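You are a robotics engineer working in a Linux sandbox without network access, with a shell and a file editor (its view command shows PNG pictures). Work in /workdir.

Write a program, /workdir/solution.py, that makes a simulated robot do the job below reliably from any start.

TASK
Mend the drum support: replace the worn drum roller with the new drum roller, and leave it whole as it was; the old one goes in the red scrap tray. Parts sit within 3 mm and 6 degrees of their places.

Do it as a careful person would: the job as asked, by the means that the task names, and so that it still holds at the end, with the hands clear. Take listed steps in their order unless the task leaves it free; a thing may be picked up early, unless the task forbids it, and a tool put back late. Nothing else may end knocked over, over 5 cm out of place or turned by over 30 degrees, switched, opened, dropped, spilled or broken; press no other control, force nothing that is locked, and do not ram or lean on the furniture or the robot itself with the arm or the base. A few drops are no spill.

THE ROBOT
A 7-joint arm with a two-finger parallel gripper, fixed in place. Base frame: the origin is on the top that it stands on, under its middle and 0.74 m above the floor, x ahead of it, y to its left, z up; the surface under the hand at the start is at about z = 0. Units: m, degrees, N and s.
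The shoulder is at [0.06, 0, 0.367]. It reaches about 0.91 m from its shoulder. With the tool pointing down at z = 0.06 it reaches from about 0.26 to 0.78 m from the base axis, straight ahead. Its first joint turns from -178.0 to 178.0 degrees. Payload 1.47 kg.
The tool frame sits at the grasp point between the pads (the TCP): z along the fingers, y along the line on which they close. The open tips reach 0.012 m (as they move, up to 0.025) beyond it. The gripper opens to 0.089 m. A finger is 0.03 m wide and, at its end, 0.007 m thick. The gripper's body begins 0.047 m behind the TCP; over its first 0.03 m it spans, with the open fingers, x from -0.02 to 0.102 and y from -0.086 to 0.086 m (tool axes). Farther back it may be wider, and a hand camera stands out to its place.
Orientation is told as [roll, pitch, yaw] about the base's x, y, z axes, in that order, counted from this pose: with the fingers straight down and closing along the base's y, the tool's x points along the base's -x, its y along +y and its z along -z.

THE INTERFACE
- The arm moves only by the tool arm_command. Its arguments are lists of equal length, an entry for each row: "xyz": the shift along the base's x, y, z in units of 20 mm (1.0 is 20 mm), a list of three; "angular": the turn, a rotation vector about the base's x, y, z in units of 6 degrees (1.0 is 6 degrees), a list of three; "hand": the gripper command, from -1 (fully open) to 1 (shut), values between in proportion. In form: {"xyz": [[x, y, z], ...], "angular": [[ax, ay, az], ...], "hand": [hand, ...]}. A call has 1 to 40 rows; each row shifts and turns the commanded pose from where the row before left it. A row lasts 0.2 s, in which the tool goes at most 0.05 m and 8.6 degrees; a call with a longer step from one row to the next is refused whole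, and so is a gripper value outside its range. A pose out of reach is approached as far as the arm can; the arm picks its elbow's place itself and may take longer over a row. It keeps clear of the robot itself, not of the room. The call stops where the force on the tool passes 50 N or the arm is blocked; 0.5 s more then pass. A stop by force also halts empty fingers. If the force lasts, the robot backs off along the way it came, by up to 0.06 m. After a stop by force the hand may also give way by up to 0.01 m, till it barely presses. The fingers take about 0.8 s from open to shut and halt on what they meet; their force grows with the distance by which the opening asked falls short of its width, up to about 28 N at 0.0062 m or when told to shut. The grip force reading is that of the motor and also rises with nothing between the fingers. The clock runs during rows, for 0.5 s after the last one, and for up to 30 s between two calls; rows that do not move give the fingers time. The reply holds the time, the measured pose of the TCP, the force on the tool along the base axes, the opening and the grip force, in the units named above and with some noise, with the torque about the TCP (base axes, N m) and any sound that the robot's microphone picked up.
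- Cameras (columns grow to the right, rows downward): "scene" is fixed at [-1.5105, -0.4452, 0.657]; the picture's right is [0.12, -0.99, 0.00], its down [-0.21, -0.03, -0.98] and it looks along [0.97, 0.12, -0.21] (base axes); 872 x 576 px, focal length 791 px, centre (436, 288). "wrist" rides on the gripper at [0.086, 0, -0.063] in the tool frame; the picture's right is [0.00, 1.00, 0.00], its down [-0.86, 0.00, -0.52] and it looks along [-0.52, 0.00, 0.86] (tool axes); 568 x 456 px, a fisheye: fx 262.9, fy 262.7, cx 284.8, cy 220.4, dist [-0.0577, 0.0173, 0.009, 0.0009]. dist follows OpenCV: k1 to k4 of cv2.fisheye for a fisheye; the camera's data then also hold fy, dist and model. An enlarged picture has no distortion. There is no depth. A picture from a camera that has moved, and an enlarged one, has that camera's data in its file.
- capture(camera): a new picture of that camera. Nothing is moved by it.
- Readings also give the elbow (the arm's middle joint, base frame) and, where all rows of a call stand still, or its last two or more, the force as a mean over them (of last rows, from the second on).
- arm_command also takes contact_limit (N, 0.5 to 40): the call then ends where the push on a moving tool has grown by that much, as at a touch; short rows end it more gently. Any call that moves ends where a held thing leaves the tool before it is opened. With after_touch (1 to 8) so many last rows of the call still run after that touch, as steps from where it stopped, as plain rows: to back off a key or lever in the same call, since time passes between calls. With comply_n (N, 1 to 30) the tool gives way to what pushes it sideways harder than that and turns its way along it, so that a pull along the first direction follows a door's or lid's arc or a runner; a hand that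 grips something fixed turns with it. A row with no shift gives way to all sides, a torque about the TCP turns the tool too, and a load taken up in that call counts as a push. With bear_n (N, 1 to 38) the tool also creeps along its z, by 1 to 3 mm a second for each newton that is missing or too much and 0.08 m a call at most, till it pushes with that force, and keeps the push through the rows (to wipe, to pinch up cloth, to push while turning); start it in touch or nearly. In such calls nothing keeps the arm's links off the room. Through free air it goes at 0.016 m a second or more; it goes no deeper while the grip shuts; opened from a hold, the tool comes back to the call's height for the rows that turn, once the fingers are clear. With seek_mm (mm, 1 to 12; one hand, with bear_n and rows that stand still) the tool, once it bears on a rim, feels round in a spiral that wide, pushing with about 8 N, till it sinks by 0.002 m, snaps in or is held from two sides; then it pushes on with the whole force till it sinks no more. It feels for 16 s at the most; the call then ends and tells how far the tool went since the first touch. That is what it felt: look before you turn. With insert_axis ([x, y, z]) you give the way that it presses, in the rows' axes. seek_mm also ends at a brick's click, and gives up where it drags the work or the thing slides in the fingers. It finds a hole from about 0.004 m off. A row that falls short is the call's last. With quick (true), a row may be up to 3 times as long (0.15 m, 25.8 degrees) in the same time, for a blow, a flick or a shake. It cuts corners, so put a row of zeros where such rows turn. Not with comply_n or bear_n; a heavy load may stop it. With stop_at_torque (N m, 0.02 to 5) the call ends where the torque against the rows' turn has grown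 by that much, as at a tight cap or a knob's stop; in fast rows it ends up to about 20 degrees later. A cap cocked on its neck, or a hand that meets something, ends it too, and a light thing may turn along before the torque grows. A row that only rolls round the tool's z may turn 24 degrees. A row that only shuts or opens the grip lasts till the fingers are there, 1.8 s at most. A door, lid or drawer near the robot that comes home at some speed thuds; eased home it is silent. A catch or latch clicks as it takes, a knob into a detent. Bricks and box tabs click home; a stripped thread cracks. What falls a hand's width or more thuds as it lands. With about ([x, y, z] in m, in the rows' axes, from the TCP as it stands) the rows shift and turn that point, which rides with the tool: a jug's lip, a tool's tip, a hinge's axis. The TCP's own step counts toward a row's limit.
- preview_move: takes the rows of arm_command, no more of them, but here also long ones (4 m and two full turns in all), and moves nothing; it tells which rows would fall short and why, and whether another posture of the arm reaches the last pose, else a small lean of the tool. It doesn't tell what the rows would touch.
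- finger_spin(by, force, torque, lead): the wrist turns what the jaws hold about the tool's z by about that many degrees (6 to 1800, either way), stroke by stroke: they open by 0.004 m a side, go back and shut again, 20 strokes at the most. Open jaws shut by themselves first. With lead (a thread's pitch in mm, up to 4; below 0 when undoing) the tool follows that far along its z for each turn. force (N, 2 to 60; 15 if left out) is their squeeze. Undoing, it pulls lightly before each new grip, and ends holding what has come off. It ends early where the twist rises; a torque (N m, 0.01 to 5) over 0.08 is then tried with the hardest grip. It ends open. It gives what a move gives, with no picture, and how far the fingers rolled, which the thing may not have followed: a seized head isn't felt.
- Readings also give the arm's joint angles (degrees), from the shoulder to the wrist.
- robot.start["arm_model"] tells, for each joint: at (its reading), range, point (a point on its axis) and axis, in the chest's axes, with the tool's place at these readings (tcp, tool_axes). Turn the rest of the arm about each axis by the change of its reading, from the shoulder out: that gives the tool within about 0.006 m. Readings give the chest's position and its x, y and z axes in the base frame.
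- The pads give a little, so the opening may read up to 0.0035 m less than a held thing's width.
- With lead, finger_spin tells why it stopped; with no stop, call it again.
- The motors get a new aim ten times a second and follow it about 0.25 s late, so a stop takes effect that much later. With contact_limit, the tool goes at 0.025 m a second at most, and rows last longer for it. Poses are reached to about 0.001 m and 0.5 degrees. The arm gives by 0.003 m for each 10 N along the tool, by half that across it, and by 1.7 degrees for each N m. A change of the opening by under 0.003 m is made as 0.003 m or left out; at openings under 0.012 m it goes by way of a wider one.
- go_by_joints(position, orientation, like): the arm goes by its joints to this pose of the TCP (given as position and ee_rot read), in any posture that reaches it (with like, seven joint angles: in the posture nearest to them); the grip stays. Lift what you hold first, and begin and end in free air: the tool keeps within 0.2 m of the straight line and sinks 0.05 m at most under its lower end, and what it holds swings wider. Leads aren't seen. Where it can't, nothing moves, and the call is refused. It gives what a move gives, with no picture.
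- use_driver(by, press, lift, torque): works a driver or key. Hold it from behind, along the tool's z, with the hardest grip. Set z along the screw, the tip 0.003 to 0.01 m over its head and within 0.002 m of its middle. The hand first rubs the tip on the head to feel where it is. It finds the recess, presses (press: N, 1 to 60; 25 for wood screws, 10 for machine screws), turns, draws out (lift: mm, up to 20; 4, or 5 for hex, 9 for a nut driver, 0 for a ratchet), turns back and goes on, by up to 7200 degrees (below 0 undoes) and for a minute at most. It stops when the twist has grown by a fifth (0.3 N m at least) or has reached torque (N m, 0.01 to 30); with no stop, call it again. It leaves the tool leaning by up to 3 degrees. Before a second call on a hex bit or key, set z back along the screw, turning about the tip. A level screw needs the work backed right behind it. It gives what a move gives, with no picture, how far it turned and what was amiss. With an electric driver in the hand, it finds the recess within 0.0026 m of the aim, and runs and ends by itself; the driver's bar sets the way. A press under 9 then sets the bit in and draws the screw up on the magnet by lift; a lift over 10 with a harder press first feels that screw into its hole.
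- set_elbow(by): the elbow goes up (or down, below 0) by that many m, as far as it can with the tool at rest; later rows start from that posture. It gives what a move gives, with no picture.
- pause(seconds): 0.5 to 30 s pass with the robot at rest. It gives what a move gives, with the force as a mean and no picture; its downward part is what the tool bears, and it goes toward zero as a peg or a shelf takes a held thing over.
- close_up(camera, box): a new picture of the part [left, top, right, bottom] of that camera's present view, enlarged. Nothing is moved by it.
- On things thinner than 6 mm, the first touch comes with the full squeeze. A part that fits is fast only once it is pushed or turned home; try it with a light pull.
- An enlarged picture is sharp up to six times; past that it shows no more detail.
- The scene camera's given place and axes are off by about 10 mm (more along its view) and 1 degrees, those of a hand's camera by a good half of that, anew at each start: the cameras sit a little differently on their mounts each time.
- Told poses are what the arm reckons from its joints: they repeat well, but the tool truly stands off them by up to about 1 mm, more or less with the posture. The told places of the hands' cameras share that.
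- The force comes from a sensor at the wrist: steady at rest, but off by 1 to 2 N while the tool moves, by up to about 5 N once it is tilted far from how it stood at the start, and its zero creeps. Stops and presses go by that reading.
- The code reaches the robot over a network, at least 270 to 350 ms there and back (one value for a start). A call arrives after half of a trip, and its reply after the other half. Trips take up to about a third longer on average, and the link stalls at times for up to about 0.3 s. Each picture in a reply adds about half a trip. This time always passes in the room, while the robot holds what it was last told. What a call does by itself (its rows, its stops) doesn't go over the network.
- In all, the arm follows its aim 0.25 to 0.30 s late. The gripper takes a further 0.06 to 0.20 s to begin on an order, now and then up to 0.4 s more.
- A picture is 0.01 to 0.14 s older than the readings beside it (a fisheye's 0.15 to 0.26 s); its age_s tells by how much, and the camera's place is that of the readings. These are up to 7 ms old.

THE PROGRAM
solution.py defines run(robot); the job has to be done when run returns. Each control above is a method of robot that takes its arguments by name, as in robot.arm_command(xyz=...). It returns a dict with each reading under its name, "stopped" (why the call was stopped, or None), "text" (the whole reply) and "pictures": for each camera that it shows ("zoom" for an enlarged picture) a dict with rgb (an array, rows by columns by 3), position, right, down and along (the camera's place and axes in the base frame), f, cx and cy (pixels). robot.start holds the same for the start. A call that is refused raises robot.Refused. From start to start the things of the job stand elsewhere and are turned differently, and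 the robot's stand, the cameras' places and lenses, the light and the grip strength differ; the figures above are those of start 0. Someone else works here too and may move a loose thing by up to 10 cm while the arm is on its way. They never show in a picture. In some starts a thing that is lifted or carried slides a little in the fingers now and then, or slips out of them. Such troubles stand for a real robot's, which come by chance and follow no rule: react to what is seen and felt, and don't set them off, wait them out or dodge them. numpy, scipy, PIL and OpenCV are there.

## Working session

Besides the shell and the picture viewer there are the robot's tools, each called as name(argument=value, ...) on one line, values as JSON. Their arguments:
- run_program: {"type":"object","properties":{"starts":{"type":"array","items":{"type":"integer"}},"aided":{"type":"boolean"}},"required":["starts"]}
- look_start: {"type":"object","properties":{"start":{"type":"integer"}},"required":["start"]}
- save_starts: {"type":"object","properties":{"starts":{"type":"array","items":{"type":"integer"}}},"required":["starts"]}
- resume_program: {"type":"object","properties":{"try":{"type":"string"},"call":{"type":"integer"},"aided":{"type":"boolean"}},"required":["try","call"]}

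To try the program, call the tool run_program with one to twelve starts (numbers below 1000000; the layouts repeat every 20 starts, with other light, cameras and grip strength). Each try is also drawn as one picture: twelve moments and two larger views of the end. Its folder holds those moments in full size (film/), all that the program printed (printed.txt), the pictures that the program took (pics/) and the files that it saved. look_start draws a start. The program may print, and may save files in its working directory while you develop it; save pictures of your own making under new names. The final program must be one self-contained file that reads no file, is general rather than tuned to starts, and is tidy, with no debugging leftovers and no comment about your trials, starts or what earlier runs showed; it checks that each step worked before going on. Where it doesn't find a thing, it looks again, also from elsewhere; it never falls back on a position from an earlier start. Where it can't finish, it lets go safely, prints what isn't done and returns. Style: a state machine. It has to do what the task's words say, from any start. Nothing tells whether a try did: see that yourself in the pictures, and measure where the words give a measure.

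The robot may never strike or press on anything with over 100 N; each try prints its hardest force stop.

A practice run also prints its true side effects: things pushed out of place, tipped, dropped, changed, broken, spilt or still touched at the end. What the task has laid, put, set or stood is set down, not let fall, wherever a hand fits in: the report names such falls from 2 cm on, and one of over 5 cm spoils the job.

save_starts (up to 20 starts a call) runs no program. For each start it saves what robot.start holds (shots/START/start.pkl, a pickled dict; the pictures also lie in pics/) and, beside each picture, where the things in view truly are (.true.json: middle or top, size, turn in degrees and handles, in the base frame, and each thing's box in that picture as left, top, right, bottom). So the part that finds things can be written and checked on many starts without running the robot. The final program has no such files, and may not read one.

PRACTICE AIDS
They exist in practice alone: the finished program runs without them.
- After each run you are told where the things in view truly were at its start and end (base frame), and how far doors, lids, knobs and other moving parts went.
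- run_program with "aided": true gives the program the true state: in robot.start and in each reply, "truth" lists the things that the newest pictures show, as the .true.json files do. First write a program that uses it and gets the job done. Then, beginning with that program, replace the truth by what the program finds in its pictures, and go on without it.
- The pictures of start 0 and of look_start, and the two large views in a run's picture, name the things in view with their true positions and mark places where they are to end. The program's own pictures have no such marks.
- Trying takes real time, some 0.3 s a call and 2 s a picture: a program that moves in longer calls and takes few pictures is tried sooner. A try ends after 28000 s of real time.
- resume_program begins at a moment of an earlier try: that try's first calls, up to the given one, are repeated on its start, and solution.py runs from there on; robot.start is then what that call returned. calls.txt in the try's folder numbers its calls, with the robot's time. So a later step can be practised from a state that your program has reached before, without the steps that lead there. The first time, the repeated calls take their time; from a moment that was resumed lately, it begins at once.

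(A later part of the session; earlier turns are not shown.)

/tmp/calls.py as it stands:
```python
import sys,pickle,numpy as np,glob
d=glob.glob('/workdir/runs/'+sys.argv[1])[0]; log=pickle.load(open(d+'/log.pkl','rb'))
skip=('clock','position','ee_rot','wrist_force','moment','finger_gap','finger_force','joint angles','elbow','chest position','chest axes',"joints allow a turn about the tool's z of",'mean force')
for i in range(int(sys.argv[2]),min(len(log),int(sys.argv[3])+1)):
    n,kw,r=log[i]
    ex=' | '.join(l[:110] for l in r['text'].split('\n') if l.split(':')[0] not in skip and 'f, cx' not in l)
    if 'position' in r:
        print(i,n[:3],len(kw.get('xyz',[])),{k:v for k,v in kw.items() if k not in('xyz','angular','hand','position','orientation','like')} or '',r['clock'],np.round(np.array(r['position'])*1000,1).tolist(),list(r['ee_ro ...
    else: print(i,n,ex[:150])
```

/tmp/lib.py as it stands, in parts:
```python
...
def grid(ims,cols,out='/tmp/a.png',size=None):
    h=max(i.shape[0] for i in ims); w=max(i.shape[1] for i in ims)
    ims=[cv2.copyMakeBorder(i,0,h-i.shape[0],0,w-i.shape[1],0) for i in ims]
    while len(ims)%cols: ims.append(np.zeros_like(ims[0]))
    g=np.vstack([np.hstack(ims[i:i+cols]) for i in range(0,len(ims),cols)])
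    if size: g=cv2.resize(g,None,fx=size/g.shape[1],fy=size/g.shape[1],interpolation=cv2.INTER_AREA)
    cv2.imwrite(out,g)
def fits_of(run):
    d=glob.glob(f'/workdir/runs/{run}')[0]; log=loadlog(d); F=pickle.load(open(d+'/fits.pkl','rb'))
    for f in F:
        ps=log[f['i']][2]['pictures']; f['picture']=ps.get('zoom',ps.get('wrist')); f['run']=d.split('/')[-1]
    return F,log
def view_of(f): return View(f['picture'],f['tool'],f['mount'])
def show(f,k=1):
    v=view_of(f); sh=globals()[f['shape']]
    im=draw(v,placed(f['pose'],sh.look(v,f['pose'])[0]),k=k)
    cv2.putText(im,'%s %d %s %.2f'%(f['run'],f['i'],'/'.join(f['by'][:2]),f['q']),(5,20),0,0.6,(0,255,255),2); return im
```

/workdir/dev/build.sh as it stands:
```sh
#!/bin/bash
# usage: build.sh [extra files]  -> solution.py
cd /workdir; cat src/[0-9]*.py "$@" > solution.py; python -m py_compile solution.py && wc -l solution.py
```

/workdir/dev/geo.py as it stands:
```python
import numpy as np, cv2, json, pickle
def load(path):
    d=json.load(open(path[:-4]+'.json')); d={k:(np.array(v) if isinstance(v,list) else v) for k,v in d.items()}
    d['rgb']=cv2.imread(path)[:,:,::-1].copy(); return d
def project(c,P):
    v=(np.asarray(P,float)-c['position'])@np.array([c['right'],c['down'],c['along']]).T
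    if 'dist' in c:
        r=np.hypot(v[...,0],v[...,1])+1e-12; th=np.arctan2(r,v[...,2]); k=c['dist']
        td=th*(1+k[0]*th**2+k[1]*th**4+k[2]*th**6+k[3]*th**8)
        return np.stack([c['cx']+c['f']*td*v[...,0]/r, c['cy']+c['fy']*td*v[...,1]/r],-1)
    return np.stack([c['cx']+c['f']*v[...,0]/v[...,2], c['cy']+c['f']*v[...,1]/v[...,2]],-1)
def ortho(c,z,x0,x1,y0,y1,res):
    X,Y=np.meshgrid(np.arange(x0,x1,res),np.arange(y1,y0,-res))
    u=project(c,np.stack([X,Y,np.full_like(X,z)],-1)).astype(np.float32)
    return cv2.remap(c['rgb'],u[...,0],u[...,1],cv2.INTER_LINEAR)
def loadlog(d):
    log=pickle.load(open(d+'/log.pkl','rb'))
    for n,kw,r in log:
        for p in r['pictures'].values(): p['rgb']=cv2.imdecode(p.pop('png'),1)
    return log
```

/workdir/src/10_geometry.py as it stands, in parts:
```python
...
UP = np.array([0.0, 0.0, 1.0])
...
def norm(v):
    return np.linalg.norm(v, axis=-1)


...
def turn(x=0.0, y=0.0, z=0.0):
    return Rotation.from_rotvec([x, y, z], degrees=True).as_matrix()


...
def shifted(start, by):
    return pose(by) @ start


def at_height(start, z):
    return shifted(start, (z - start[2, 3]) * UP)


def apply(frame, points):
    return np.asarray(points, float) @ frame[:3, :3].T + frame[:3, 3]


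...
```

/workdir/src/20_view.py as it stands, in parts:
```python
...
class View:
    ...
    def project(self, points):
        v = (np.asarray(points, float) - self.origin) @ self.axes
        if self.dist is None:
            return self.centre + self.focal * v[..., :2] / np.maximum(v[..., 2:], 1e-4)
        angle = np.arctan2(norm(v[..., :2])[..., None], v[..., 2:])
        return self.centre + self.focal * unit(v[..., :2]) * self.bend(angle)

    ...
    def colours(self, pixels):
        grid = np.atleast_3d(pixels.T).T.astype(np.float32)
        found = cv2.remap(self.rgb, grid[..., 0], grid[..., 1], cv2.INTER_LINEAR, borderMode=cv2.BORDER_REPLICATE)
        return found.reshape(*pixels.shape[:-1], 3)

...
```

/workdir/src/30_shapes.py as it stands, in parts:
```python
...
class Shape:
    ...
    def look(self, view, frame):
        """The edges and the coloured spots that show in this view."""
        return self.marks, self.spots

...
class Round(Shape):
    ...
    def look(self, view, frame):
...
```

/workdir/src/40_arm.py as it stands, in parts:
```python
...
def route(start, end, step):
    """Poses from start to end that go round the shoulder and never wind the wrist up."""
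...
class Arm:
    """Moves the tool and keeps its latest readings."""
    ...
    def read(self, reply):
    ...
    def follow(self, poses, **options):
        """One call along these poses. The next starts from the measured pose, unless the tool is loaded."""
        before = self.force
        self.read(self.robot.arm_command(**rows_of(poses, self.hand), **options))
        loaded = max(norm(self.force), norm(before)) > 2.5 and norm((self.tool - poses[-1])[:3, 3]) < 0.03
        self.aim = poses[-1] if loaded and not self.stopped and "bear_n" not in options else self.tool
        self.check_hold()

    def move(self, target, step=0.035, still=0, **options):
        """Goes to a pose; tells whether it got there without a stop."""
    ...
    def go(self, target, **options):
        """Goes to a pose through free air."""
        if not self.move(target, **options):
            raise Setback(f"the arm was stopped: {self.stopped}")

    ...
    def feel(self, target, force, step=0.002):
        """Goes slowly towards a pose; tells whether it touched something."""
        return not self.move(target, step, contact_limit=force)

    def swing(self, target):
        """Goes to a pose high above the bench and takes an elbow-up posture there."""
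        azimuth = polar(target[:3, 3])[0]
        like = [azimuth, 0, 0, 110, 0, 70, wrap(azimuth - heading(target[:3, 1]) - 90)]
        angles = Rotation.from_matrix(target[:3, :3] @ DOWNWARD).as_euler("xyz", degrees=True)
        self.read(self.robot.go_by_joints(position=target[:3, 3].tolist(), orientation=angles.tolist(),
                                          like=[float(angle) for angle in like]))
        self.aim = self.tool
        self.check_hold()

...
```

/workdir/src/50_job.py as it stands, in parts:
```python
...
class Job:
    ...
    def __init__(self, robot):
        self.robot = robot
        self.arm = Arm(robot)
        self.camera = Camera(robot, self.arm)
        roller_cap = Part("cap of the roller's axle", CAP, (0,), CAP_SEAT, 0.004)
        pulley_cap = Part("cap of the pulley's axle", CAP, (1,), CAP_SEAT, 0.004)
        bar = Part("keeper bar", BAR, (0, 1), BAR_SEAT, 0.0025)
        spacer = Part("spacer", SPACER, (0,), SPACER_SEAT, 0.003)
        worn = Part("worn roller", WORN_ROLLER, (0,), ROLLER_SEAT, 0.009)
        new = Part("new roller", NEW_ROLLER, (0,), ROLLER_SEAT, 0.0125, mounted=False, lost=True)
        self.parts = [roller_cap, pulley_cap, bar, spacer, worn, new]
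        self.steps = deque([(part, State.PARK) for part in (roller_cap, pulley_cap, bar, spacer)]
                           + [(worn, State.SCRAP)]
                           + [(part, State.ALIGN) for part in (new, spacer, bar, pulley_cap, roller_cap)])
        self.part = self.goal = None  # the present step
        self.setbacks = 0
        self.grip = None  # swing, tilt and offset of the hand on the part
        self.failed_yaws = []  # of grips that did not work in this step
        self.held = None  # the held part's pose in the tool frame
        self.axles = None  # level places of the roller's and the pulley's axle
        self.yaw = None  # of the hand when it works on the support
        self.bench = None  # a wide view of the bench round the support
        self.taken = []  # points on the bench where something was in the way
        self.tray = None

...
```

View /tmp/a.png

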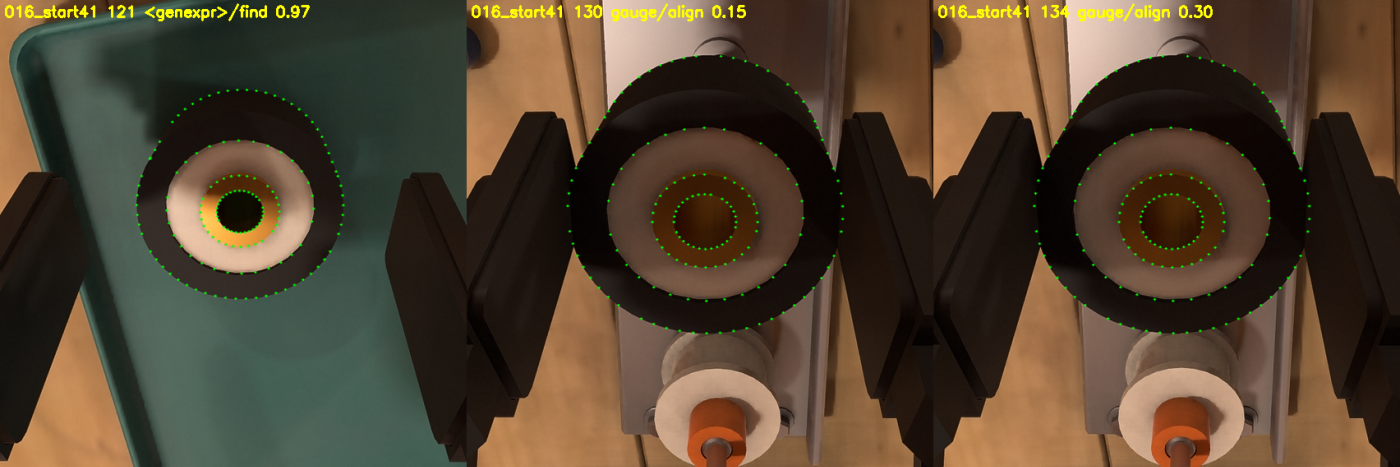

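```bash
cd /workdir && python /tmp/calls.py 016_start32 205 213 | cut -c1-420; python - <<'E'
import pickle
log=pickle.load(open('/workdir/runs/016_start32/log.pkl','rb'))
print(log[207][2]['text'][:1500])
E
python /tmp/calls.py 016_start32 226 239 | cut -c1-250; grep -h " seek " runs/01[456]*/notes.txt | grep -v "capR" | sed "s/cap of the roller's axle/capR/;s/cap of the pulley's axle/capP/" | cut -c1-130 | head -40
```

```text
205 arm 2 {'contact_limit': 4} 336.8 [336.2, -108.5, 106.4] [0.4, -0.7, 155.4] F [0.2, -0.2, 0.1] gap 0.0256 27.9  
206 arm 10 {'contact_limit': 4} 338.6 [336.8, -107.8, 102.0] [0.4, -0.7, 155.4] F [0.3, -0.3, 0.1] gap 0.0256 27.6  stopped in row 5: the force on the tool changed by as much as was asked; the commanded pose now lies on the ro
207 arm 2 {'bear_n': 6, 'seek_mm': 3, 'insert_axis': [0, 0, -1]} 344.2 [324.8, -102.9, 87.3] [1.2, -1.0, 155.6] F [-1.6, 0.9, 3.8] gap 0.0256 28.1  the tool went since the first touch: [-0.0117, 0.005, -0.0053] | stops so far: 1, the hardest at 65 N | stopped in row 2: the force on the tool passed its limit at 65 N (the readings are from after the stop); the c
208 arm 1  346.1 [324.8, -102.9, 87.2] [1.2, -0.9, 155.6] F [0.1, -0.4, 0.2] gap 0.0376 0.1  heard: snap | stops so far: 1, the hardest at 65 N
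209 arm 1  347.3 [325.0, -103.2, 114.9] [1.2, -0.9, 155.7] F [0.3, -0.4, 0.1] gap 0.0381 0.1  stops so far: 1, the hardest at 65 N
210 arm 3  348.8 [335.1, -107.6, 114.4] [0.1, 0.1, 154.6] F [0.2, -0.1, 0.1] gap 0.0381 0.1  stops so far: 1, the hardest at 65 N
211 arm 1  350.5 [334.9, -107.5, 114.3] [0.1, 0.1, 154.6] F [0.2, -0.2, 0.1] gap 0.0 23.0  stops so far: 1, the hardest at 65 N
212 arm 1  351.7 [335.6, -107.6, 114.2] [-0.3, -0.3, 154.6] F [0.1, -0.5, 0.2] gap 0.0 22.5  stops so far: 1, the hardest at 65 N
213 arm 1  353.3 [335.6, -107.5, 114.1] [-0.3, -0.3, 154.6] F [0.2, -0.4, 0.1] gap 0.0413 0.0  stops so far: 1, the hardest at 65 N
clock: 344.2
position: [0.3248, -0.1029, 0.0873]
ee_rot: [1.2, -1.0, 155.6]
wrist_force: [-1.6, 0.9, 3.8]
mean force: [-2.01, 0.54, 5.2]
moment: [0.1, 0.02, 0.0]
finger_gap: 0.0256
finger_force: 28.1
joint angles: [-65.9, 4.9, 40.4, 164.8, -19.5, 13.2, 17.9]
elbow: [0.1182, -0.0449, 0.6559]
joints allow a turn about the tool's z of: [160.0, -230.0]
the tool went since the first touch: [-0.0117, 0.005, -0.0053]
chest position: [-0.0001, -0.0001, 0.367]
chest axes: [[1.0, 0.0, 0.0], [0.0, 1.0, 0.0], [0.0, 0.0, 1.0]]
stops so far: 1, the hardest at 65 N
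stopped in row 2: the force on the tool passed its limit at 65 N (the readings are from after the stop); the commanded pose is now the measured one
226 arm 4  373.7 [384.9, -133.1, 330.1] [0.0, 13.6, 157.6] F [0.3, -0.5, 0.0] gap 0.0256 27.9  stops so far: 1, the hardest at 65 N
227 capture taken
228 close_up 
229 arm 3  378.5 [401.9, -140.7, 330.2] [-0.3, -0.4, 155.1] F [0.2, -0.5, 0.0] gap 0.0256 27.8  stops so far: 1, the hardest at 65 N
230 arm 7 {'contact_limit': 10} 388.0 [401.7, -139.7, 118.0] [-0.3, -0.4, 155.7] F [-0.1, -0.6, -0.2] gap 0.0253 27.5  stops so far: 1, the hardest at 65 N
231 arm 3  389.5 [402.3, -140.9, 118.1] [0.0, 0.0, 155.1] F [0.3, -0.4, 0.2] gap 0.0253 27.9  stops so far: 1, the hardest at 65 N
232 close_up 
233 arm 4  391.7 [457.8, -165.0, 118.2] [0.0, -0.7, 155.7] F [0.1, -0.6, 0.1] gap 0.0253 28.0  stops so far: 1, the hardest at 65 N
234 close_up 
235 arm 2  393.7 [454.8, -163.4, 106.0] [1.8, 9.7, 155.8] F [-0.1, -0.7, 0.0] gap 0.0253 28.7  stops so far: 1, the hardest at 65 N
236 arm 2 {'contact_limit': 4} 395.0 [455.2, -163.7, 104.0] [1.8, 9.7, 155.8] F [0.3, -0.6, 0.2] gap 0.0253 27.8  stops so far: 1, the hardest at 65 N
237 arm 10 {'contact_limit': 4} 396.5 [454.9, -164.0, 101.0] [1.8, 9.7, 155.8] F [0.0, -0.5, 0.3] gap 0.0253 27.8  stops so far: 1, the hardest at 65 N | stopped in row 4: the force on the tool changed by as much as was asked; the commanded pose now 
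238 arm 2 {'bear_n': 6, 'seek_mm': 3, 'insert_axis': [0, 0, -1]} 399.7 [453.9, -163.9, 94.4] [2.1, 9.8, 155.6] F [0.4, -0.7, 1.4] gap 0.0253 27.1  the tool went since the first touch: [-0.0009, 0.0001, -0.0065] | stops so far: 1, the hardest at 65 N 
239 arm 1  400.8 [453.5, -164.0, 117.8] [2.1, 9.9, 155.6] F [0.3, -0.7, 0.5] gap 0.0253 28.2  stops so far: 1, the hardest at 65 N
218 seek capP 0.0009335 [-0.0006, -0.0002] [0.1, -0.2, 0.7] stopped in row 2: it sank and bears again, or is held from two sides; 
242 seek capR 0.002432 [-0.0009, -0.0002] [0.8, -0.8, 0.9] stopped in row 2: it sank and bears again, or is held from two sides; t
241 seek capR 0.001459 [-0.0, -0.0001] [-0.2, -0.3, 1.7] stopped in row 2: it sank and bears again, or is held from two sides; the
278 seek capP 0.001173 [0.0, 0.0006] [-0.5, -0.3, 0.5] stopped in row 2: it sank and bears again, or is held from two sides; the c
302 seek capR 0.001153 [-0.0005, 0.0] [0.0, -0.1, 0.6] stopped in row 2: it sank and bears again, or is held from two sides; the c
238 seek capP 0.0009323 [-0.0001, -0.0002] [-0.9, -0.3, 1.0] stopped in row 2: it sank and bears again, or is held from two sides;
262 seek capR 0.001327 [0.0003, -0.0003] [-0.8, -0.6, 1.7] stopped in row 2: it sank and bears again, or is held from two sides; t
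324 seek new roller 0.0001101 [0.001, 0.0] [-0.3, 0.3, 0.1] stopped in row 2: it sank and bears again, or is held from two sides; 
390 seek capP 0.001535 [0.0006, -0.0001] [0.3, -0.2, 2.4] stopped in row 2: it sank and bears again, or is held from two sides; th
414 seek capR 0.0008017 [0.0002, -0.0001] [0.0, 0.1, 0.5] stopped in row 2: it sank and bears again, or is held from two sides; th
242 seek capP 0.001626 [0.0004, -0.0003] [-0.6, 0.6, 1.2] stopped in row 2: it sank and bears again, or is held from two sides; th
142 seek new roller -0.0003374 [-0.0009, 0.0007] [0.7, -0.7, 0.6] stopped in row 2: it sank and bears again, or is held from two s
208 seek capP -0.004773 [-0.0115, 0.0047] [-1.6, 0.9, 3.8] stopped in row 2: the force on the tool passed its limit at 65 N (the r
239 seek capR 0.005364 [-0.0009, -0.0003] [0.4, -0.7, 1.4] stopped in row 2: it sank and bears again, or is held from two sides; t
248 seek capR 0.005873 [-0.0007, 0.0004] [0.7, -0.7, 1.8] stopped in row 2: it sank and bears again, or is held from two sides; th
258 seek capR 0.007061 [-0.001, 0.0002] [0.1, 0.0, 1.5] stopped in row 2: it sank and bears again, or is held from two sides; the 
270 seek capR 0.008875 [-0.001, 0.0009] [-0.6, -0.6, 1.6] stopped in row 2: it sank and bears again, or is held from two sides; th
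279 seek capR 0.007492 [-0.002, 0.0006] [0.5, 0.3, 1.5] stopped in row 2: it sank and bears again, or is held from two sides; the 
288 seek capR 0.007346 [-0.0024, 0.0006] [0.2, -0.8, 1.2] stopped in row 2: it sank and bears again, or is held from two sides; th
297 seek capR 0.007974 [-0.0016, 0.0002] [0.0, -0.9, 1.2] stopped in row 2: it sank and bears again, or is held from two sides; th
306 seek capR 0.007853 [-0.0026, -0.0] [0.6, -0.4, 1.0] stopped in row 2: it sank and bears again, or is held from two sides; the 
315 seek capR 0.001772 [-0.0018, 0.0007] [1.4, -0.7, 1.0] stopped in row 2: it sank and bears again, or is held from two sides; th
188 seek new roller -0.0001554 [-0.0009, -0.0004] [0.1, 0.5, 0.7] stopped in row 2: it sank and bears again, or is held from two s
229 seek capR 0.0007374 [0.0002, -0.0] [-0.2, 0.2, 2.4] stopped in row 2: it sank and bears again, or is held from two sides; the 
140 seek new roller -3.869e-05 [-0.0007, -0.0005] [-0.5, -0.4, 1.0] stopped in row 2: it sank and bears again, or is held from two
206 seek capP 0.001104 [-0.0003, 0.0003] [0.0, -0.2, 1.4] stopped in row 2: it sank and bears again, or is held from two sides; th
214 seek capP 0.001624 [0.0006, -0.0003] [-0.6, 0.0, 1.1] stopped in row 2: it sank and bears again, or is held from two sides; th
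234 seek capP 0.001788 [0.0003, 0.0] [0.4, 0.1, 1.0] stopped in row 2: it sank and bears again, or is held from two sides; the com
258 seek capR 0.001018 [0.0005, -0.0004] [-0.5, 0.2, 2.0] stopped in row 2: it sank and bears again, or is held from two sides; th
138 seek new roller -0.0006481 [0.0002, -0.0001] [-0.1, 0.3, 0.8] stopped in row 2: it sank and bears again, or is held from two s
239 seek capR 0.001258 [-0.0008, -0.0001] [0.2, -0.1, 1.3] stopped in row 2: it sank and bears again, or is held from two sides; t
242 seek capP 0.001604 [0.0002, 0.0002] [-0.4, -0.4, 1.2] stopped in row 2: it sank and bears again, or is held from two sides; th
266 seek capR 0.002026 [0.0001, 0.0008] [-0.6, 0.1, 2.0] stopped in row 2: it sank and bears again, or is held from two sides; the
202 seek capP 0.001499 [-0.0, -0.0006] [-1.0, -1.0, 2.6] stopped in row 2: it sank and bears again, or is held from two sides; the
226 seek capR 0.001713 [0.0002, -0.0003] [-0.3, -0.7, 1.0] stopped in row 2: it sank and bears again, or is held from two sides; t
```

```bash
cd /workdir && python - <<'E'
exec(open('/tmp/lib.py').read())
F,log=fits_of('016_start32')
G=[f for f in F if f['by'][1]=='gauge' or f['by'][0]=='gauge']
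print(sorted(set(f['i'] for f in G)))
best={}
for f in G:
    if f['i']>=203 and (f['i'] not in best or f['q']>best[f['i']]['q']+0.05): best[f['i']]=f
ims=[]
for i,f in list(best.items())[:8]:
    h=np.linalg.inv(f['tool'])@f['pose']; print(i,np.round(h[:3,3]*1000,1),np.round(h[:3,2],3),round(f['q'],2))
    ims.append(show(f))
grid(ims,4,size=1600)
E
```

```text
[24, 42, 60, 78, 83, 109, 135, 159, 183, 203, 234, 243, 253, 265, 274, 283, 292, 301, 310]
203 [-0.4 -0.3 29.6] [-0.013  0.006 -1.   ] 0.86
234 [-1.4 -1.6 26.6] [ 0.168  0.033 -0.985] 0.78
243 [-1.3 -1.6 26.4] [ 0.177  0.041 -0.983] 0.68
253 [-1.4 -1.5 25.6] [ 0.221  0.042 -0.974] 0.78
265 [-1.6 -2.  26.4] [ 0.174  0.046 -0.984] 0.75
274 [-2.8 -1.9 27.6] [ 0.193  0.033 -0.981] 0.59
283 [-4.8 -1.7 29.4] [ 0.272  0.033 -0.962] 0.59
292 [-3.9 -1.7 28.7] [ 0.216  0.036 -0.976] 0.56
```

View /tmp/a.png

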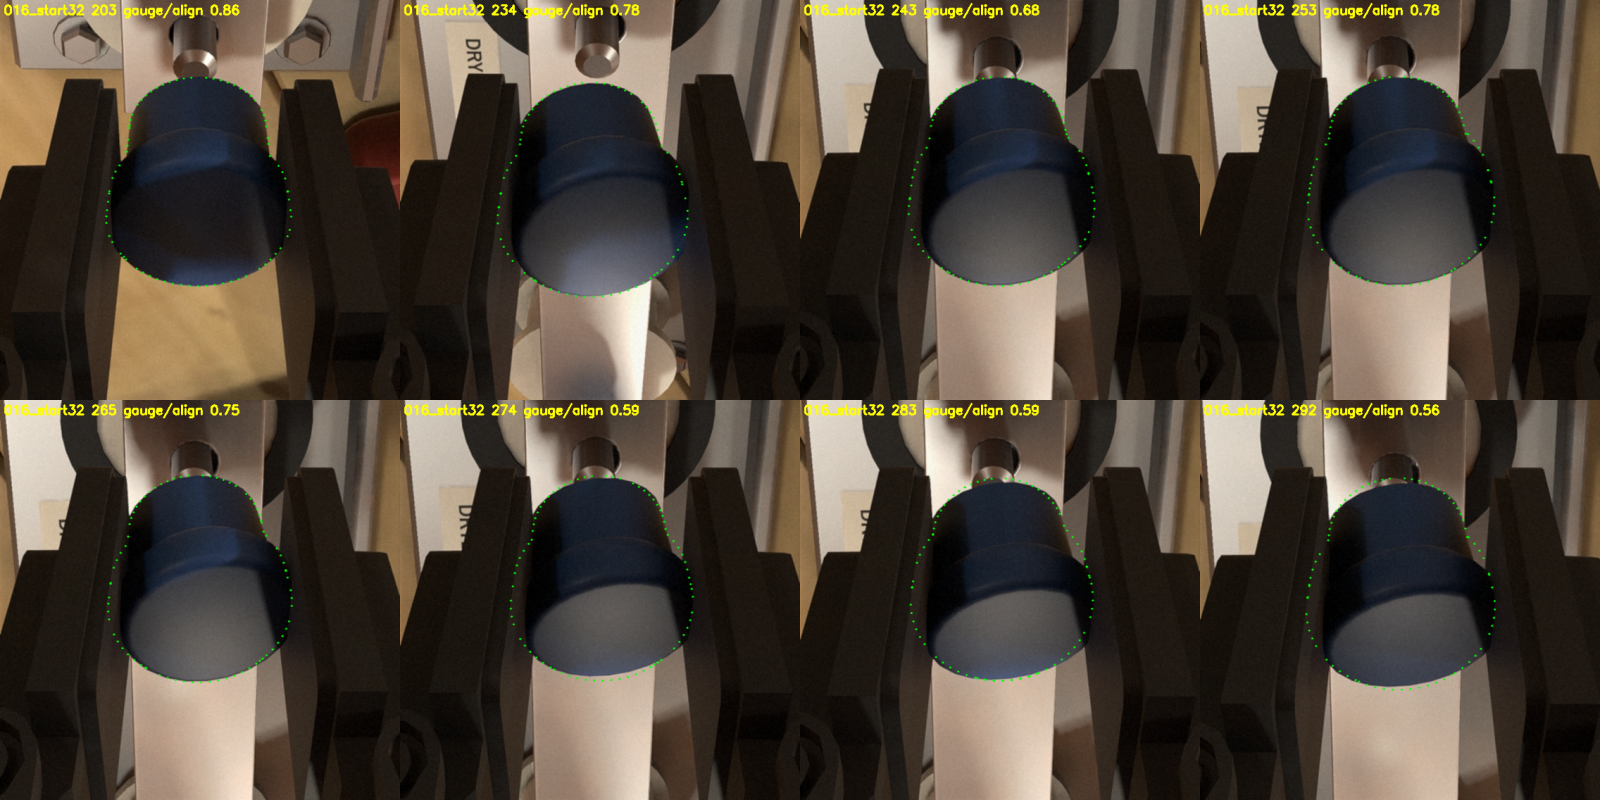

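```bash
cd /workdir && python /tmp/calls.py 016_start32 203 208 j | cut -c1-210; grep -e "insert cap" -e "seek" runs/016_start34/notes.txt | cut -c1-150; grep -e "insert new" -e "seek new" runs/016_start*/notes.txt | grep -v False | cut -c1-130| head -20; cat dev/exp_pull.py
```

```text
203 close_up 
204 arm 1  335.4 [335.4, -107.2, 109.8] [0.4, -0.7, 155.5] F [0.1, -0.3, -0.1] gap 0.0256 27.7 [-66, -2, 46, 164, 3, 18, 1] 
205 arm 2 {'contact_limit': 4} 336.8 [336.2, -108.5, 106.4] [0.4, -0.7, 155.4] F [0.2, -0.2, 0.1] gap 0.0256 27.9 [-67, 0, 46, 164, 0, 17, 4] 
206 arm 10 {'contact_limit': 4} 338.6 [336.8, -107.8, 102.0] [0.4, -0.7, 155.4] F [0.3, -0.3, 0.1] gap 0.0256 27.6 [-67, 2, 45, 163, -5, 16, 7] stopped in row 5: the force on the tool changed by as much as was 
207 arm 2 {'bear_n': 6, 'seek_mm': 3, 'insert_axis': [0, 0, -1]} 344.2 [324.8, -102.9, 87.3] [1.2, -1.0, 155.6] F [-1.6, 0.9, 3.8] gap 0.0256 28.1 [-66, 5, 40, 165, -20, 13, 18] the tool went since the first to
208 arm 1  346.1 [324.8, -102.9, 87.2] [1.2, -0.9, 155.6] F [0.1, -0.4, 0.2] gap 0.0376 0.1 [-66, 5, 40, 165, -20, 13, 18] heard: snap | stops so far: 1, the hardest at 65 N
204 insert cap of the pulley's axle 0.077 False 0.01452 [-0.0005, -0.0001] [0.4, 0.2, -0.1]
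205 insert cap of the pulley's axle 0.0585 True 0.001021 [0.0, -0.0001] [0.4, 0.2, 0.8]
227 insert cap of the roller's axle 0.077 False 0.01514 [0.0006, 0.0002] [0.5, 0.1, -0.1]
228 insert cap of the roller's axle 0.0585 True 0.009537 [-0.0001, -0.0002] [0.6, 0.1, -0.1]
229 seek cap of the roller's axle 0.0007374 [0.0002, -0.0] [-0.2, 0.2, 2.4] stopped in row 2: it sank and bears again, or is held from two sides; the 
runs/016_start32/notes.txt:141 insert new roller 0.012 True 0.03508 [0.0004, 0.0002] [-0.1, 0.0, -0.2]
runs/016_start32/notes.txt:142 seek new roller -0.0003374 [-0.0009, 0.0007] [0.7, -0.7, 0.6] stopped in row 2: it sank and bears a
runs/016_start33/notes.txt:187 insert new roller 0.012 True 0.03505 [0.0, 0.0004] [0.0, -0.2, -0.4]
runs/016_start33/notes.txt:188 seek new roller -0.0001554 [-0.0009, -0.0004] [0.1, 0.5, 0.7] stopped in row 2: it sank and bears a
runs/016_start34/notes.txt:138 insert new roller 0.012 True -0.0003205 [0.0, 0.0003] [-0.1, 0.5, -0.2]
runs/016_start35/notes.txt:139 insert new roller 0.012 True 0.03536 [0.0005, 0.0005] [-0.7, -0.7, 0.7]
runs/016_start35/notes.txt:140 seek new roller -3.869e-05 [-0.0007, -0.0005] [-0.5, -0.4, 1.0] stopped in row 2: it sank and bears
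runs/016_start36/notes.txt:136 insert new roller 0.012 True -0.0005281 [0.0002, -0.0004] [-0.3, -0.1, -0.4]
runs/016_start37/notes.txt:154 insert new roller 0.012 True 7.151e-05 [0.0002, 0.0001] [0.2, -0.6, 0.4]
runs/016_start38/notes.txt:137 insert new roller 0.012 True 0.03485 [0.0001, -0.0007] [-0.5, 0.3, 0.7]
runs/016_start38/notes.txt:138 seek new roller -0.0006481 [0.0002, -0.0001] [-0.1, 0.3, 0.8] stopped in row 2: it sank and bears a
runs/016_start39/notes.txt:176 insert new roller 0.012 True 7.549e-05 [-0.0001, 0.0001] [-0.2, 0.1, 0.1]
runs/016_start40/notes.txt:138 insert new roller 0.012 True 5.642e-05 [0.0001, -0.0001] [0.3, -0.1, 0.3]
runs/016_start42/notes.txt:136 insert new roller 0.012 True -1.872e-05 [0.0002, -0.0012] [-0.5, 1.3, 0.1]
runs/016_start43/notes.txt:136 insert new roller 0.012 True -0.000335 [0.0003, -0.0006] [-1.0, -0.4, 0.6]

class Job(Job):
    def lift(s):
        start=s.arm.aim
        s.arm.go(shifted(start,0.016*UP),still=2); print('pull1','pop' in s.arm.text,s.arm.force)
        s.arm.move(start,0.003)
        s.release(); s.arm.go(s.raised(s.arm.aim, CLEAR + 0.005)); s.arm.set_gap(0)
        s.arm.feel(shifted(s.arm.aim,-0.035*UP),36); print('snap' in s.arm.text)
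        s.arm.go(shifted(start,0.028*UP)); s.arm.set_gap(s.opening()); s.arm.go(start,still=1); s.arm.set_gap(0)
        for h in (0.025,0.035,0.048):
            s.arm.follow([start,shifted(start,h*UP),shifted(start,h*UP)]); print(h,'pop' in s.arm.text,s.arm.force,s.arm.gap,s.arm.stopped,(s.arm.tool-start)[:3,3].round(4))
            if 'pop' in s.arm.text: break
            s.arm.move(start,0.003)
        s.arm.move(shifted(start,0.005*UP),0.003,contact_limit=3)
        s.release(); s.steps.clear(); return State.RETIRE
```

```bash
cd /workdir && cat > dev/exp_insert.py <<'E'


def run(robot):
    arm=Arm(robot); arm.hand=1.0; top=arm.tool; z0=top[2,3]-0.0151
    top=shifted(top,(-0.0004,-0.0002,0))
    def rep(tag): print('  ',tag,'short %.1f'%((arm.tool[2,3]-z0)*1000),'xy',np.round((arm.tool-top)[:2,3]*1000,1),'F',arm.force,'gap',arm.gap,(arm.stopped or '')[:60].replace('the force on the tool changed by as much','touch'),arm.sounds)
    for method in ('feel8','circle','comply'):
        for d,a in ((0.0008,0),(0.0013,120),(0.0018,240),(0.0028,60)):
            off=d*turn(z=a)[:,0]; print(method,d,a)
            arm.go(shifted(top,off),still=1)
            goal=shifted(top,off-0.019*UP)
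            try:
                if method=='feel8':
                    arm.feel(goal,8,0.0015); rep('end')
                elif method=='circle':
                    arm.feel(goal,4); rep('touch')
                    c=arm.aim
                    path=[c]+[shifted(c,r*turn(z=b)[:,0]) for r,b in zip(np.linspace(0.0005,0.0018,24),np.arange(24)*36)]+[c]
                    arm.follow(path,bear_n=5,insert_axis=[0,0,-1]); rep('end')
                else:
                    arm.move(goal,0.0015,contact_limit=7,comply_n=1.5); rep('end')
            except robot.Refused as e: print('refused',e)
            arm.go(at_height(arm.tool,top[2,3]))
E
dev/build.sh dev/exp_insert.py; grep -n "^22[4-8]" runs/016_start34/calls.txt | cut -c1-120
```

```text
1301 solution.py
224:224 364.8 s close_up
225:225 366.1 s arm_command
226:226 367.4 s arm_command
227:227 369.2 s arm_command
228:228 372.6 s arm_command
```

resume_program(try="016_start34", call=226, aided=true)

```text
start 34: the program ran to its end; ended at 445 s after 40 calls; force stops 0; side effects: ds clip0 is still touched; picture: runs/017_start34/film.png
truly, at the start (base frame, m): support bracket middle [0.45, -0.141, 0.037], turned 155.0 degrees; new drum roller middle [0.785, -0.134, 0.016], turned 178.0 degrees; idler pulley middle [0.382, -0.11, 0.028], turned 155.0 degrees; keeper bar middle [0.45, -0.141, 0.057], turned 155.0 degrees; axle spacer middle [0.518, -0.172, 0.046], turned 155.0 degrees; axle spacer middle [0.382, -0.11, 0.046], turned 155.0 degrees; axle cap middle [0.518, -0.172, 0.073], turned 155.0 degrees; axle cap middle [0.382, -0.11, 0.073], turned 155.0 degrees; worn drum roller middle [0.518, -0.172, 0.028], turned 155.0 degrees; red scrap tray top [0.199, -0.147, 0.004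], turned 172.0 degrees; drum support leaflet middle [0.495, -0.451, 0.133], turned 176.0 degrees; scrap tray middle [0.199, -0.147, 0.015], turned 172.0 degrees
truly, at the end (base frame, m): support bracket middle [0.45, -0.141, 0.037], turned 155.0 degrees; new drum roller middle [0.518, -0.172, 0.028], turned 163.0 degrees; idler pulley middle [0.381, -0.109, 0.028], turned 155.0 degrees; keeper bar middle [0.45, -0.14, 0.057], turned 155.0 degrees; axle cap middle [0.52, -0.171, 0.088], turned 155.0 degrees; axle cap middle [0.382, -0.109, 0.073], turned 155.0 degrees; worn drum roller middle [0.217, -0.164, 0.016], turned 134.0 degrees; red scrap tray top [0.199, -0.147, 0.004], turned 172.0 degrees; spares tray middle [0.733, -0.192, 0.007], turned 178.0 degrees; drum support leaflet middle [0.495, -0.451, 0.133], turned 176.0 degrees; scrap tray middle [0.199, -0.147, 0.015], turned 172.0 degrees
feel8 0.0008 0
   end short 9.7 xy [ 0.5 -0.3] F [ 0.8 -0.1 -0.1] gap 0.0256 stopped in row 7: touch a 
feel8 0.0013 120
   end short 2.7 xy [ 0.6 -0.2] F [ 0.9 -0.8  0.4] gap 0.0256 stopped in row 12: touch  
feel8 0.0018 240
   end short 9.8 xy [ 0.2 -1. ] F [1.3 0.6 0. ] gap 0.0256 stopped in row 8: touch a 
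feel8 0.0028 60
   end short 11.1 xy [1.7 2.4] F [0.2 0.2 0.5] gap 0.0256 stopped in row 7: touch a 
circle 0.0008 0
   touch short 9.8 xy [1.2 0. ] F [ 0.1 -0.2  0.4] gap 0.0256 stopped in row 5: touch a 
   end short 2.5 xy [ 0.4 -0.3] F [-4.6  1.3  5.8] gap 0.0256  
circle 0.0013 120
   touch short 11.2 xy [0.8 1.6] F [0.5 0.  0.3] gap 0.0256 stopped in row 4: touch a 
   end short 2.5 xy [ 0.2 -0.5] F [-0.3 -2.9  3.5] gap 0.0256  
circle 0.0018 240
   touch short 1.7 xy [ 0.2 -0.4] F [ 1.6 -0.1  0.8] gap 0.0256 stopped in row 8: touch a 
   end short 0.8 xy [-0.1 -0.1] F [0.8 0.2 4.2] gap 0.0256  
circle 0.0028 60
   touch short 10.9 xy [1.2 1.5] F [ 0.2 -0.2  0.4] gap 0.0256 stopped in row 4: touch a 
   end short 7.6 xy [0.4 0.4] F [-1.1 -2.9  1.2] gap 0.0256  
comply 0.0008 0
   end short 10.9 xy [2.  1.6] F [ 0.1 -0.1  0.8] gap 0.0256 stopped in row 6: touch a 
comply 0.0013 120
   end short 1.3 xy [0.2 0.3] F [-0.1 -0.5  2.7] gap 0.0256 stopped in row 13: touch  
comply 0.0018 240
   end short 11.0 xy [-0.5 -2.3] F [ 0.4 -0.1  0. ] gap 0.0256 stopped in row 6: touch a 
comply 0.0028 60
   end short 10.9 xy [2.1 1.7] F [ 0.2 -0.1  0.6] gap 0.0256 stopped in row 6: touch a
```

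```bash
cd /workdir && python - <<'E'
def sub(path,old,new):
    s=open(path).read(); assert s.count(old)==1,(old,s.count(old)); open(path,'w').write(s.replace(old,new))
A='src/40_arm.py'
sub(A,'''    def swing(self, target):''','''    def wiggle(self):
        """Bears down lightly and feels round in a small spiral, until the tool sinks or is held from the side."""
        start = self.tool
        for k in range(16):
            target = at_height(shifted(start, (0.0005 + 0.00012 * k) * turn(z=70 * k)[:, 0]), self.aim[2, 3])
            self.follow(route(self.aim, target, 0.0007) + [target], bear_n=5, insert_axis=[0, 0, -1])
            if self.stopped or start[2, 3] - self.tool[2, 3] > 0.0025 or norm(self.force[:2]) > 6:
                break

    def swing(self, target):''')
E
cat > dev/exp_insert.py <<'E'


def run(robot):
    arm=Arm(robot); arm.hand=1.0; top=arm.tool; z0=top[2,3]-0.0151
    top=shifted(top,(-0.0002,-0.0004,0))
    def rep(tag): print('  ',tag,'short %.1f'%((arm.tool[2,3]-z0)*1000),'xy',np.round((arm.tool-top)[:2,3]*1000,1),'F',arm.force,'gap',arm.gap,(arm.stopped or '')[:60].replace('the force on the tool changed by as much','touch'),arm.sounds)
    f=arm.follow
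    def follow(p,**o):
        f(p,**o)
        if 'bear_n' in o: rep('w')
    arm.follow=follow
    for d,a in ((0.0008,0),(0.0013,120),(0.0018,240),(0.0024,60),(0.0012,300)):
            off=d*turn(z=a)[:,0]; print(d,a)
            arm.go(shifted(top,off),still=1)
            for _ in range(3):
                arm.feel(at_height(arm.aim,z0-0.004),4); rep('touch')
                if arm.tool[2,3]-z0<0.004: break
                arm.wiggle()
            arm.go(at_height(arm.tool,top[2,3]))
E
dev/build.sh dev/exp_insert.py
```

```text
1306 solution.py
```

resume_program(try="016_start34", call=226, aided=true)

```text
start 34: the program ran to its end; ended at 458 s after 60 calls; force stops 0; side effects: ds clip0 is still touched; picture: runs/018_start34/film.png
truly, at the start (base frame, m): support bracket middle [0.45, -0.141, 0.037], turned 155.0 degrees; new drum roller middle [0.785, -0.134, 0.016], turned 178.0 degrees; idler pulley middle [0.382, -0.11, 0.028], turned 155.0 degrees; keeper bar middle [0.45, -0.141, 0.057], turned 155.0 degrees; axle spacer middle [0.518, -0.172, 0.046], turned 155.0 degrees; axle spacer middle [0.382, -0.11, 0.046], turned 155.0 degrees; axle cap middle [0.518, -0.172, 0.073], turned 155.0 degrees; axle cap middle [0.382, -0.11, 0.073], turned 155.0 degrees; worn drum roller middle [0.518, -0.172, 0.028], turned 155.0 degrees; red scrap tray top [0.199, -0.147, 0.004], turned 172.0 degrees; drum support leaflet middle [0.495, -0.451, 0.133], turned 176.0 degrees; scrap tray middle [0.199, -0.147, 0.015], turned 172.0 degrees
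truly, at the end (base frame, m): support bracket middle [0.45, -0.141, 0.037], turned 155.0 degrees; new drum roller middle [0.518, -0.172, 0.028], turned 163.0 degrees; idler pulley middle [0.381, -0.109, 0.028], turned 155.0 degrees; keeper bar middle [0.45, -0.14, 0.057], turned 155.0 degrees; axle cap middle [0.518, -0.173, 0.088], turned 156.0 degrees; axle cap middle [0.382, -0.109, 0.073], turned 155.0 degrees; worn drum roller middle [0.217, -0.164, 0.016], turned 134.0 degrees; red scrap tray top [0.199, -0.147, 0.004], turned 172.0 degrees; spares tray middle [0.733, -0.192, 0.007], turned 178.0 degrees; drum support leaflet middle [0.495, -0.451, 0.133], turned 176.0 degrees; scrap tray middle [0.199, -0.147, 0.015], turned 172.0 degrees
row 4: touch a 
   w short 11.3 xy [2.4 2.2] F [-1.9  0.9  6.5] gap 0.0256  
   w short 11.1 xy [3.  2.4] F [-0.8 -0.6  3.9] gap 0.0256  
   w short 11.2 xy [3.  2.4] F [ 1.9 -1.4  4.2] gap 0.0256  
   w short 11.2 xy [2.6 2.5] F [2. 0. 6.] gap 0.0256  
   w short 11.3 xy [2.3 2.3] F [1.8 1.2 6.2] gap 0.0256  
   w short 11.2 xy [2.3 2. ] F [0.5 1.2 6.9] gap 0.0256  
   w short 11.2 xy [2.4 1.8] F [ 0.1 -0.1  5.2] gap 0.0256  
   w short 11.3 xy [2.1 2.3] F [ 2.  -2.   4.1] gap 0.0256  
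   w short 11.3 xy [1.  2.4] F [ 2.4 -0.1  6.1] gap 0.0256  
   w short 11.3 xy [0.9 2.3] F [-0.2  0.7  5.8] gap 0.0256  
   w short 11.0 xy [2.8 1.4] F [-0.6  0.8  4. ] gap 0.0256  
   w short 11.0 xy [3.3 1.2] F [-0.8 -1.   6. ] gap 0.0256  
   w short 11.2 xy [2.8 3.4] F [ 1.8 -2.6  4.4] gap 0.0256  
   w short 11.6 xy [1.6 3.8] F [1.7 0.  6.2] gap 0.0256  
   w short 11.3 xy [0.8 2.6] F [2.  2.7 5.2] gap 0.0256  
   w short 5.5 xy [ 0.8 -0.2] F [-2.2  1.9  1.9] gap 0.0256  
   touch short 2.1 xy [ 0.4 -0.3] F [-2.7  2.   2.3] gap 0.0256 stopped in row 4: touch a 
0.0012 300
   touch short 10.4 xy [ 3.2 -2. ] F [0.5 0.  0. ] gap 0.0256 stopped in row 5: touch a 
   w short 10.3 xy [ 3.7 -2. ] F [-1.4 -0.3  5.8] gap 0.0256  
   w short 10.3 xy [ 4.1 -1.8] F [-0.2 -0.3  5.4] gap 0.0256  
   w short 10.2 xy [ 3.2 -1.5] F [ 1.4 -0.2  4.6] gap 0.0256  
   w short 10.1 xy [ 2.8 -1.5] F [2.7 0.8 4.4] gap 0.0256  
   w short 10.1 xy [ 2.8 -2. ] F [0.6 1.9 5.5] gap 0.0256  
   w short 10.2 xy [ 3.2 -2.4] F [0.  2.  4.2] gap 0.0256  
   w short 10.0 xy [ 3.9 -2.2] F [ 0.6 -1.   3.5] gap 0.0256  
   w short 9.9 xy [ 3.8 -1.7] F [ 0.9 -0.3  4.9] gap 0.0256  
   w short 5.2 xy [ 1.4 -0.8] F [2.  2.  4.3] gap 0.0256  
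   touch short 5.1 xy [ 1.2 -0.7] F [3.1 0.  0.2] gap 0.0256 stopped in row 3: touch a 
   w short 5.0 xy [ 1.2 -0.7] F [1.6 2.4 5.9] gap 0.0256  
   w short 4.8 xy [ 1.  -0.6] F [0.8 0.7 4.4] gap 0.0256  
   w short 4.7 xy [ 1.1 -0.7] F [1.3 0.8 4.5] gap 0.0256  
   w short 4.6 xy [ 0.9 -0.5] F [2.7 0.7 3.4] gap 0.0256  
   w short 4.3 xy [ 0.9 -0.3] F [1.8 3.3 4.3] gap 0.0256  
   w short 4.1 xy [ 0.9 -0.4] F [-1.   2.8  4.7] gap 0.0256  
   w short 4.1 xy [ 0.8 -0.5] F [-2.9  2.8  5.4] gap 0.0256  
   w short 4.0 xy [ 0.7 -0.2] F [-2.2  1.9  4.9] gap 0.0256  
   w short 3.7 xy [ 0.5 -0.3] F [-1.5  2.9  3.9] gap 0.0256  
   w short 3.3 xy [ 0.5 -0.4] F [-4.   5.4  5.4] gap 0.0256  
   touch short 3.3 xy [ 0.3 -0.3] F [0.3 0.3 0.9] gap 0.0256 stopped in row 3: touch a
```

```bash
cd /workdir && python - <<'E'
exec(open('/tmp/lib.py').read())
import os
rows=[]
for d in sorted(glob.glob('runs/01[456]_*')):
    F,log=fits_of(os.path.basename(d)); out={}
    seen=set()
    for f in F:
        sh=globals()[f['shape']]
        if not sh.colour or (f['i'],f['shape']) in seen: continue
        if not any(b in('gauge','sight') for b in f['by']): continue
        best=max((g for g in F if g['i']==f['i'] and g['shape']==f['shape']),key=lambda g:g['q']); seen.add((f['i'],f['shape']))
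        if best['q']<0.55 and f['shape']!='NEW_ROLLER': continue
        v=view_of(best); e,sp=sh.look(v,best['pose']); c=v.colours(v.project(apply(best['pose'],sp)))+4
        out.setdefault(f['shape'],[]).append((np.median(c[:,0]/c[:,1]),np.median(c[:,2]/c[:,1]),np.median(c[:,1]),np.mean(sh.colour(*c.T)>1)))
    s=d[-10:].ljust(11)
    for k in ('NEW_ROLLER','WORN_ROLLER','CAP','SPACER'):
        if k in out:
            a=np.array(out[k]); w=a[np.argmin(a[:,3])]; s+=' | %s %.2f %.2f %3d %.2f'%(k[:3],*w)
    print(s)
E
```

```text
14_start26  | NEW 1.12 0.87  25 0.58 | WOR 1.31 0.66  78 0.92 | CAP 0.85 1.29  25 0.89 | SPA 1.94 0.50  52 0.93
14_start30  | NEW 1.21 0.88  26 1.00 | WOR 1.33 0.70  67 1.00 | CAP 0.92 1.28  44 0.89 | SPA 1.79 0.65  49 0.73
015_start0  | NEW 1.16 0.87  34 0.58 | WOR 1.50 0.62  54 0.92 | CAP 0.95 1.25  42 0.67 | SPA 2.05 0.37  58 0.87
015_start1  | WOR 1.34 0.69  78 0.92 | CAP 0.85 1.38  38 1.00 | SPA 1.79 0.62  49 0.80
015_start2  | WOR 1.33 0.70  49 0.92 | CAP 0.86 1.32  36 0.94 | SPA 1.94 0.45  53 0.93
015_start3  | NEW 1.13 0.86  36 0.67 | WOR 1.39 0.65  70 1.00 | CAP 0.99 1.13  37 0.50 | SPA 2.17 0.39  50 0.93
015_start4  | NEW 1.35 0.79  15 0.33 | WOR 1.40 0.66  48 1.00 | CAP 0.92 1.23  33 0.83 | SPA 1.75 0.61  40 0.87
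015_start5  | NEW 1.33 0.74  17 0.36 | WOR 1.52 0.62  51 1.00 | CAP 1.04 1.14  37 0.44 | SPA 1.57 0.78  49 0.53
16_start32  | NEW 1.11 0.90  42 0.83 | WOR 1.40 0.66  76 1.00 | CAP 1.01 1.02  52 0.47 | SPA 2.19 0.41  56 0.93
16_start33  | NEW 1.06 0.90  32 0.60 | WOR 1.33 0.68  73 0.92 | CAP 0.92 1.12  90 0.56 | SPA 1.51 0.76  82 0.47
16_start34  | NEW 1.16 0.87  29 0.83 | WOR 1.38 0.68  84 0.92 | CAP 0.94 1.31  35 0.72 | SPA 2.16 0.45  66 0.93
16_start35  | NEW 1.09 0.95  38 0.92 | WOR 1.35 0.72  77 0.92 | CAP 0.92 1.27  51 0.83 | SPA 2.10 0.37  66 0.86
16_start36  | NEW 1.26 0.79  18 0.33 | WOR 1.36 0.67  88 0.92 | CAP 0.89 1.34  34 0.83 | SPA 2.09 0.44  57 0.93
16_start37  | NEW 1.12 0.90  16 0.87 | WOR 1.35 0.70  49 1.00 | CAP 0.95 1.33  30 0.83 | SPA 2.07 0.42  44 0.93
16_start38  | NEW 1.11 0.95  26 0.92 | WOR 1.30 0.71  77 0.92 | CAP 0.82 1.43  53 1.00 | SPA 2.00 0.43  69 0.93
16_start39  | NEW 1.12 0.92  21 0.93 | WOR 1.32 0.70  83 0.92 | CAP 0.91 1.21  53 0.78 | SPA 1.54 0.73  58 0.47
16_start40  | NEW 1.21 0.82  21 0.54 | WOR 1.40 0.64  61 0.92 | CAP 0.88 1.29  48 0.78 | SPA 2.10 0.34  52 0.93
16_start41  | NEW 1.42 0.78  18 0.08 | WOR 1.53 0.64  61 1.00 | CAP 1.10 1.08  43 0.33 | SPA 1.74 0.72  52 0.80
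16_start42  | NEW 1.24 0.89  20 0.75 | WOR 1.36 0.68  54 1.00 | CAP 0.97 1.17  36 0.61 | SPA 1.82 0.64  38 0.73
16_start43  | NEW 1.09 0.95  42 1.00 | WOR 1.34 0.71  74 0.92 | CAP 0.92 1.27  38 0.94 | SPA 2.09 0.42  55 0.93
```

```bash
cd /workdir && cat > /tmp/col.py <<'E'
exec(open('/tmp/lib.py').read())
import os
D={}
for d in sorted(glob.glob('runs/01[456]_*')):
    F,log=fits_of(os.path.basename(d)); seen=set()
    for f in F:
        sh=globals()[f['shape']]
        if not sh.colour or (f['i'],f['shape']) in seen or f['shape']=='TRAY': continue
        best=max((g for g in F if g['i']==f['i'] and g['shape']==f['shape']),key=lambda g:g['q']); seen.add((f['i'],f['shape']))
        if best['q']<0.55 and not (f['shape']=='NEW_ROLLER' and 'gauge' in f['by']): continue
        if best['pose'][2,3]>0.07 and 'examine' in f['by']: continue
        v=view_of(best); e,sp=sh.look(v,best['pose']); c=v.colours(v.project(apply(best['pose'],sp)))+4
        D.setdefault(f['shape'],[]).append((d[-10:],f['i'],c))
pickle.dump(D,open('/tmp/cols.pkl','wb'))
E
python /tmp/col.py; python - <<'E'
import pickle,numpy as np
D=pickle.load(open('/tmp/cols.pkl','rb'))
def share(k,t): return np.array([np.mean(t(*c.T)>1) for _,_,c in D[k]])
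def q(a): return np.round(np.percentile(a,[0,2,10,50,90,98,100]),2)
for k,th in ((0,1.5),(20,1.4),(30,1.35),(30,1.4),(50,1.27),(80,1.2)):
    black=lambda r,g,b:np.minimum.reduce([400/(r+g+b),th*(b+k)/(r+k),1.2*r/g])
    brown=lambda r,g,b:np.minimum((r+k)/(th*(b+k)),r/(1.12*g))
    print(k,th,'new:black',q(share('NEW_ROLLER',black))[:4],'worn:black',q(share('WORN_ROLLER',black))[3:],'worn:brown',q(share('WORN_ROLLER',brown))[:4],'new:brown',q(share('NEW_ROLLER',brown))[3:])
for a,b_ in ((1.12,1.1),(1.05,1.05),(1.0,1.03),(0.95,1.0)):
    print(a,b_,q(share('CAP',lambda r,g,b:np.minimum(b/(a*r),b/(b_*g)))))
print(q(share('SPACER',lambda r,g,b:np.minimum(r / (1.55 * g), g / (1.15 * b)))))
print({k:len(v) for k,v in D.items()})
E
```

```text
0 1.5 new:black [0.   0.   0.33 0.85] worn:black [0.   0.08 0.08 0.08] worn:brown [0.92 0.92 0.92 1.  ] new:brown [0.15 0.67 1.   1.  ]
20 1.4 new:black [0.75 0.83 0.92 1.  ] worn:black [0.   0.08 0.08 0.13] worn:brown [0.87 0.92 0.92 1.  ] new:brown [0.   0.08 0.17 0.25]
30 1.35 new:black [0.83 0.92 1.   1.  ] worn:black [0.   0.08 0.11 0.14] worn:brown [0.86 0.89 0.92 1.  ] new:brown [0.   0.   0.07 0.17]
30 1.4 new:black [0.92 1.   1.   1.  ] worn:black [0.   0.08 0.15 0.17] worn:brown [0.83 0.85 0.92 1.  ] new:brown [0. 0. 0. 0.]
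50 1.27 new:black [0.92 1.   1.   1.  ] worn:black [0.   0.08 0.11 0.14] worn:brown [0.86 0.89 0.92 1.  ] new:brown [0. 0. 0. 0.]
80 1.2 new:black [0.92 1.   1.   1.  ] worn:black [0.   0.08 0.11 0.14] worn:brown [0.86 0.89 0.92 1.  ] new:brown [0.   0.   0.   0.08]
1.12 1.1 [0.33 0.5  0.8  1.   1.   1.   1.  ]
1.05 1.05 [0.33 0.61 0.89 1.   1.   1.   1.  ]
1.0 1.03 [0.44 0.67 0.94 1.   1.   1.   1.  ]
0.95 1.0 [0.56 0.78 1.   1.   1.   1.   1.  ]
[0.47 0.59 0.87 1.   1.   1.   1.  ]
{'CAP': 348, 'SPACER': 116, 'WORN_ROLLER': 70, 'NEW_ROLLER': 106}
```

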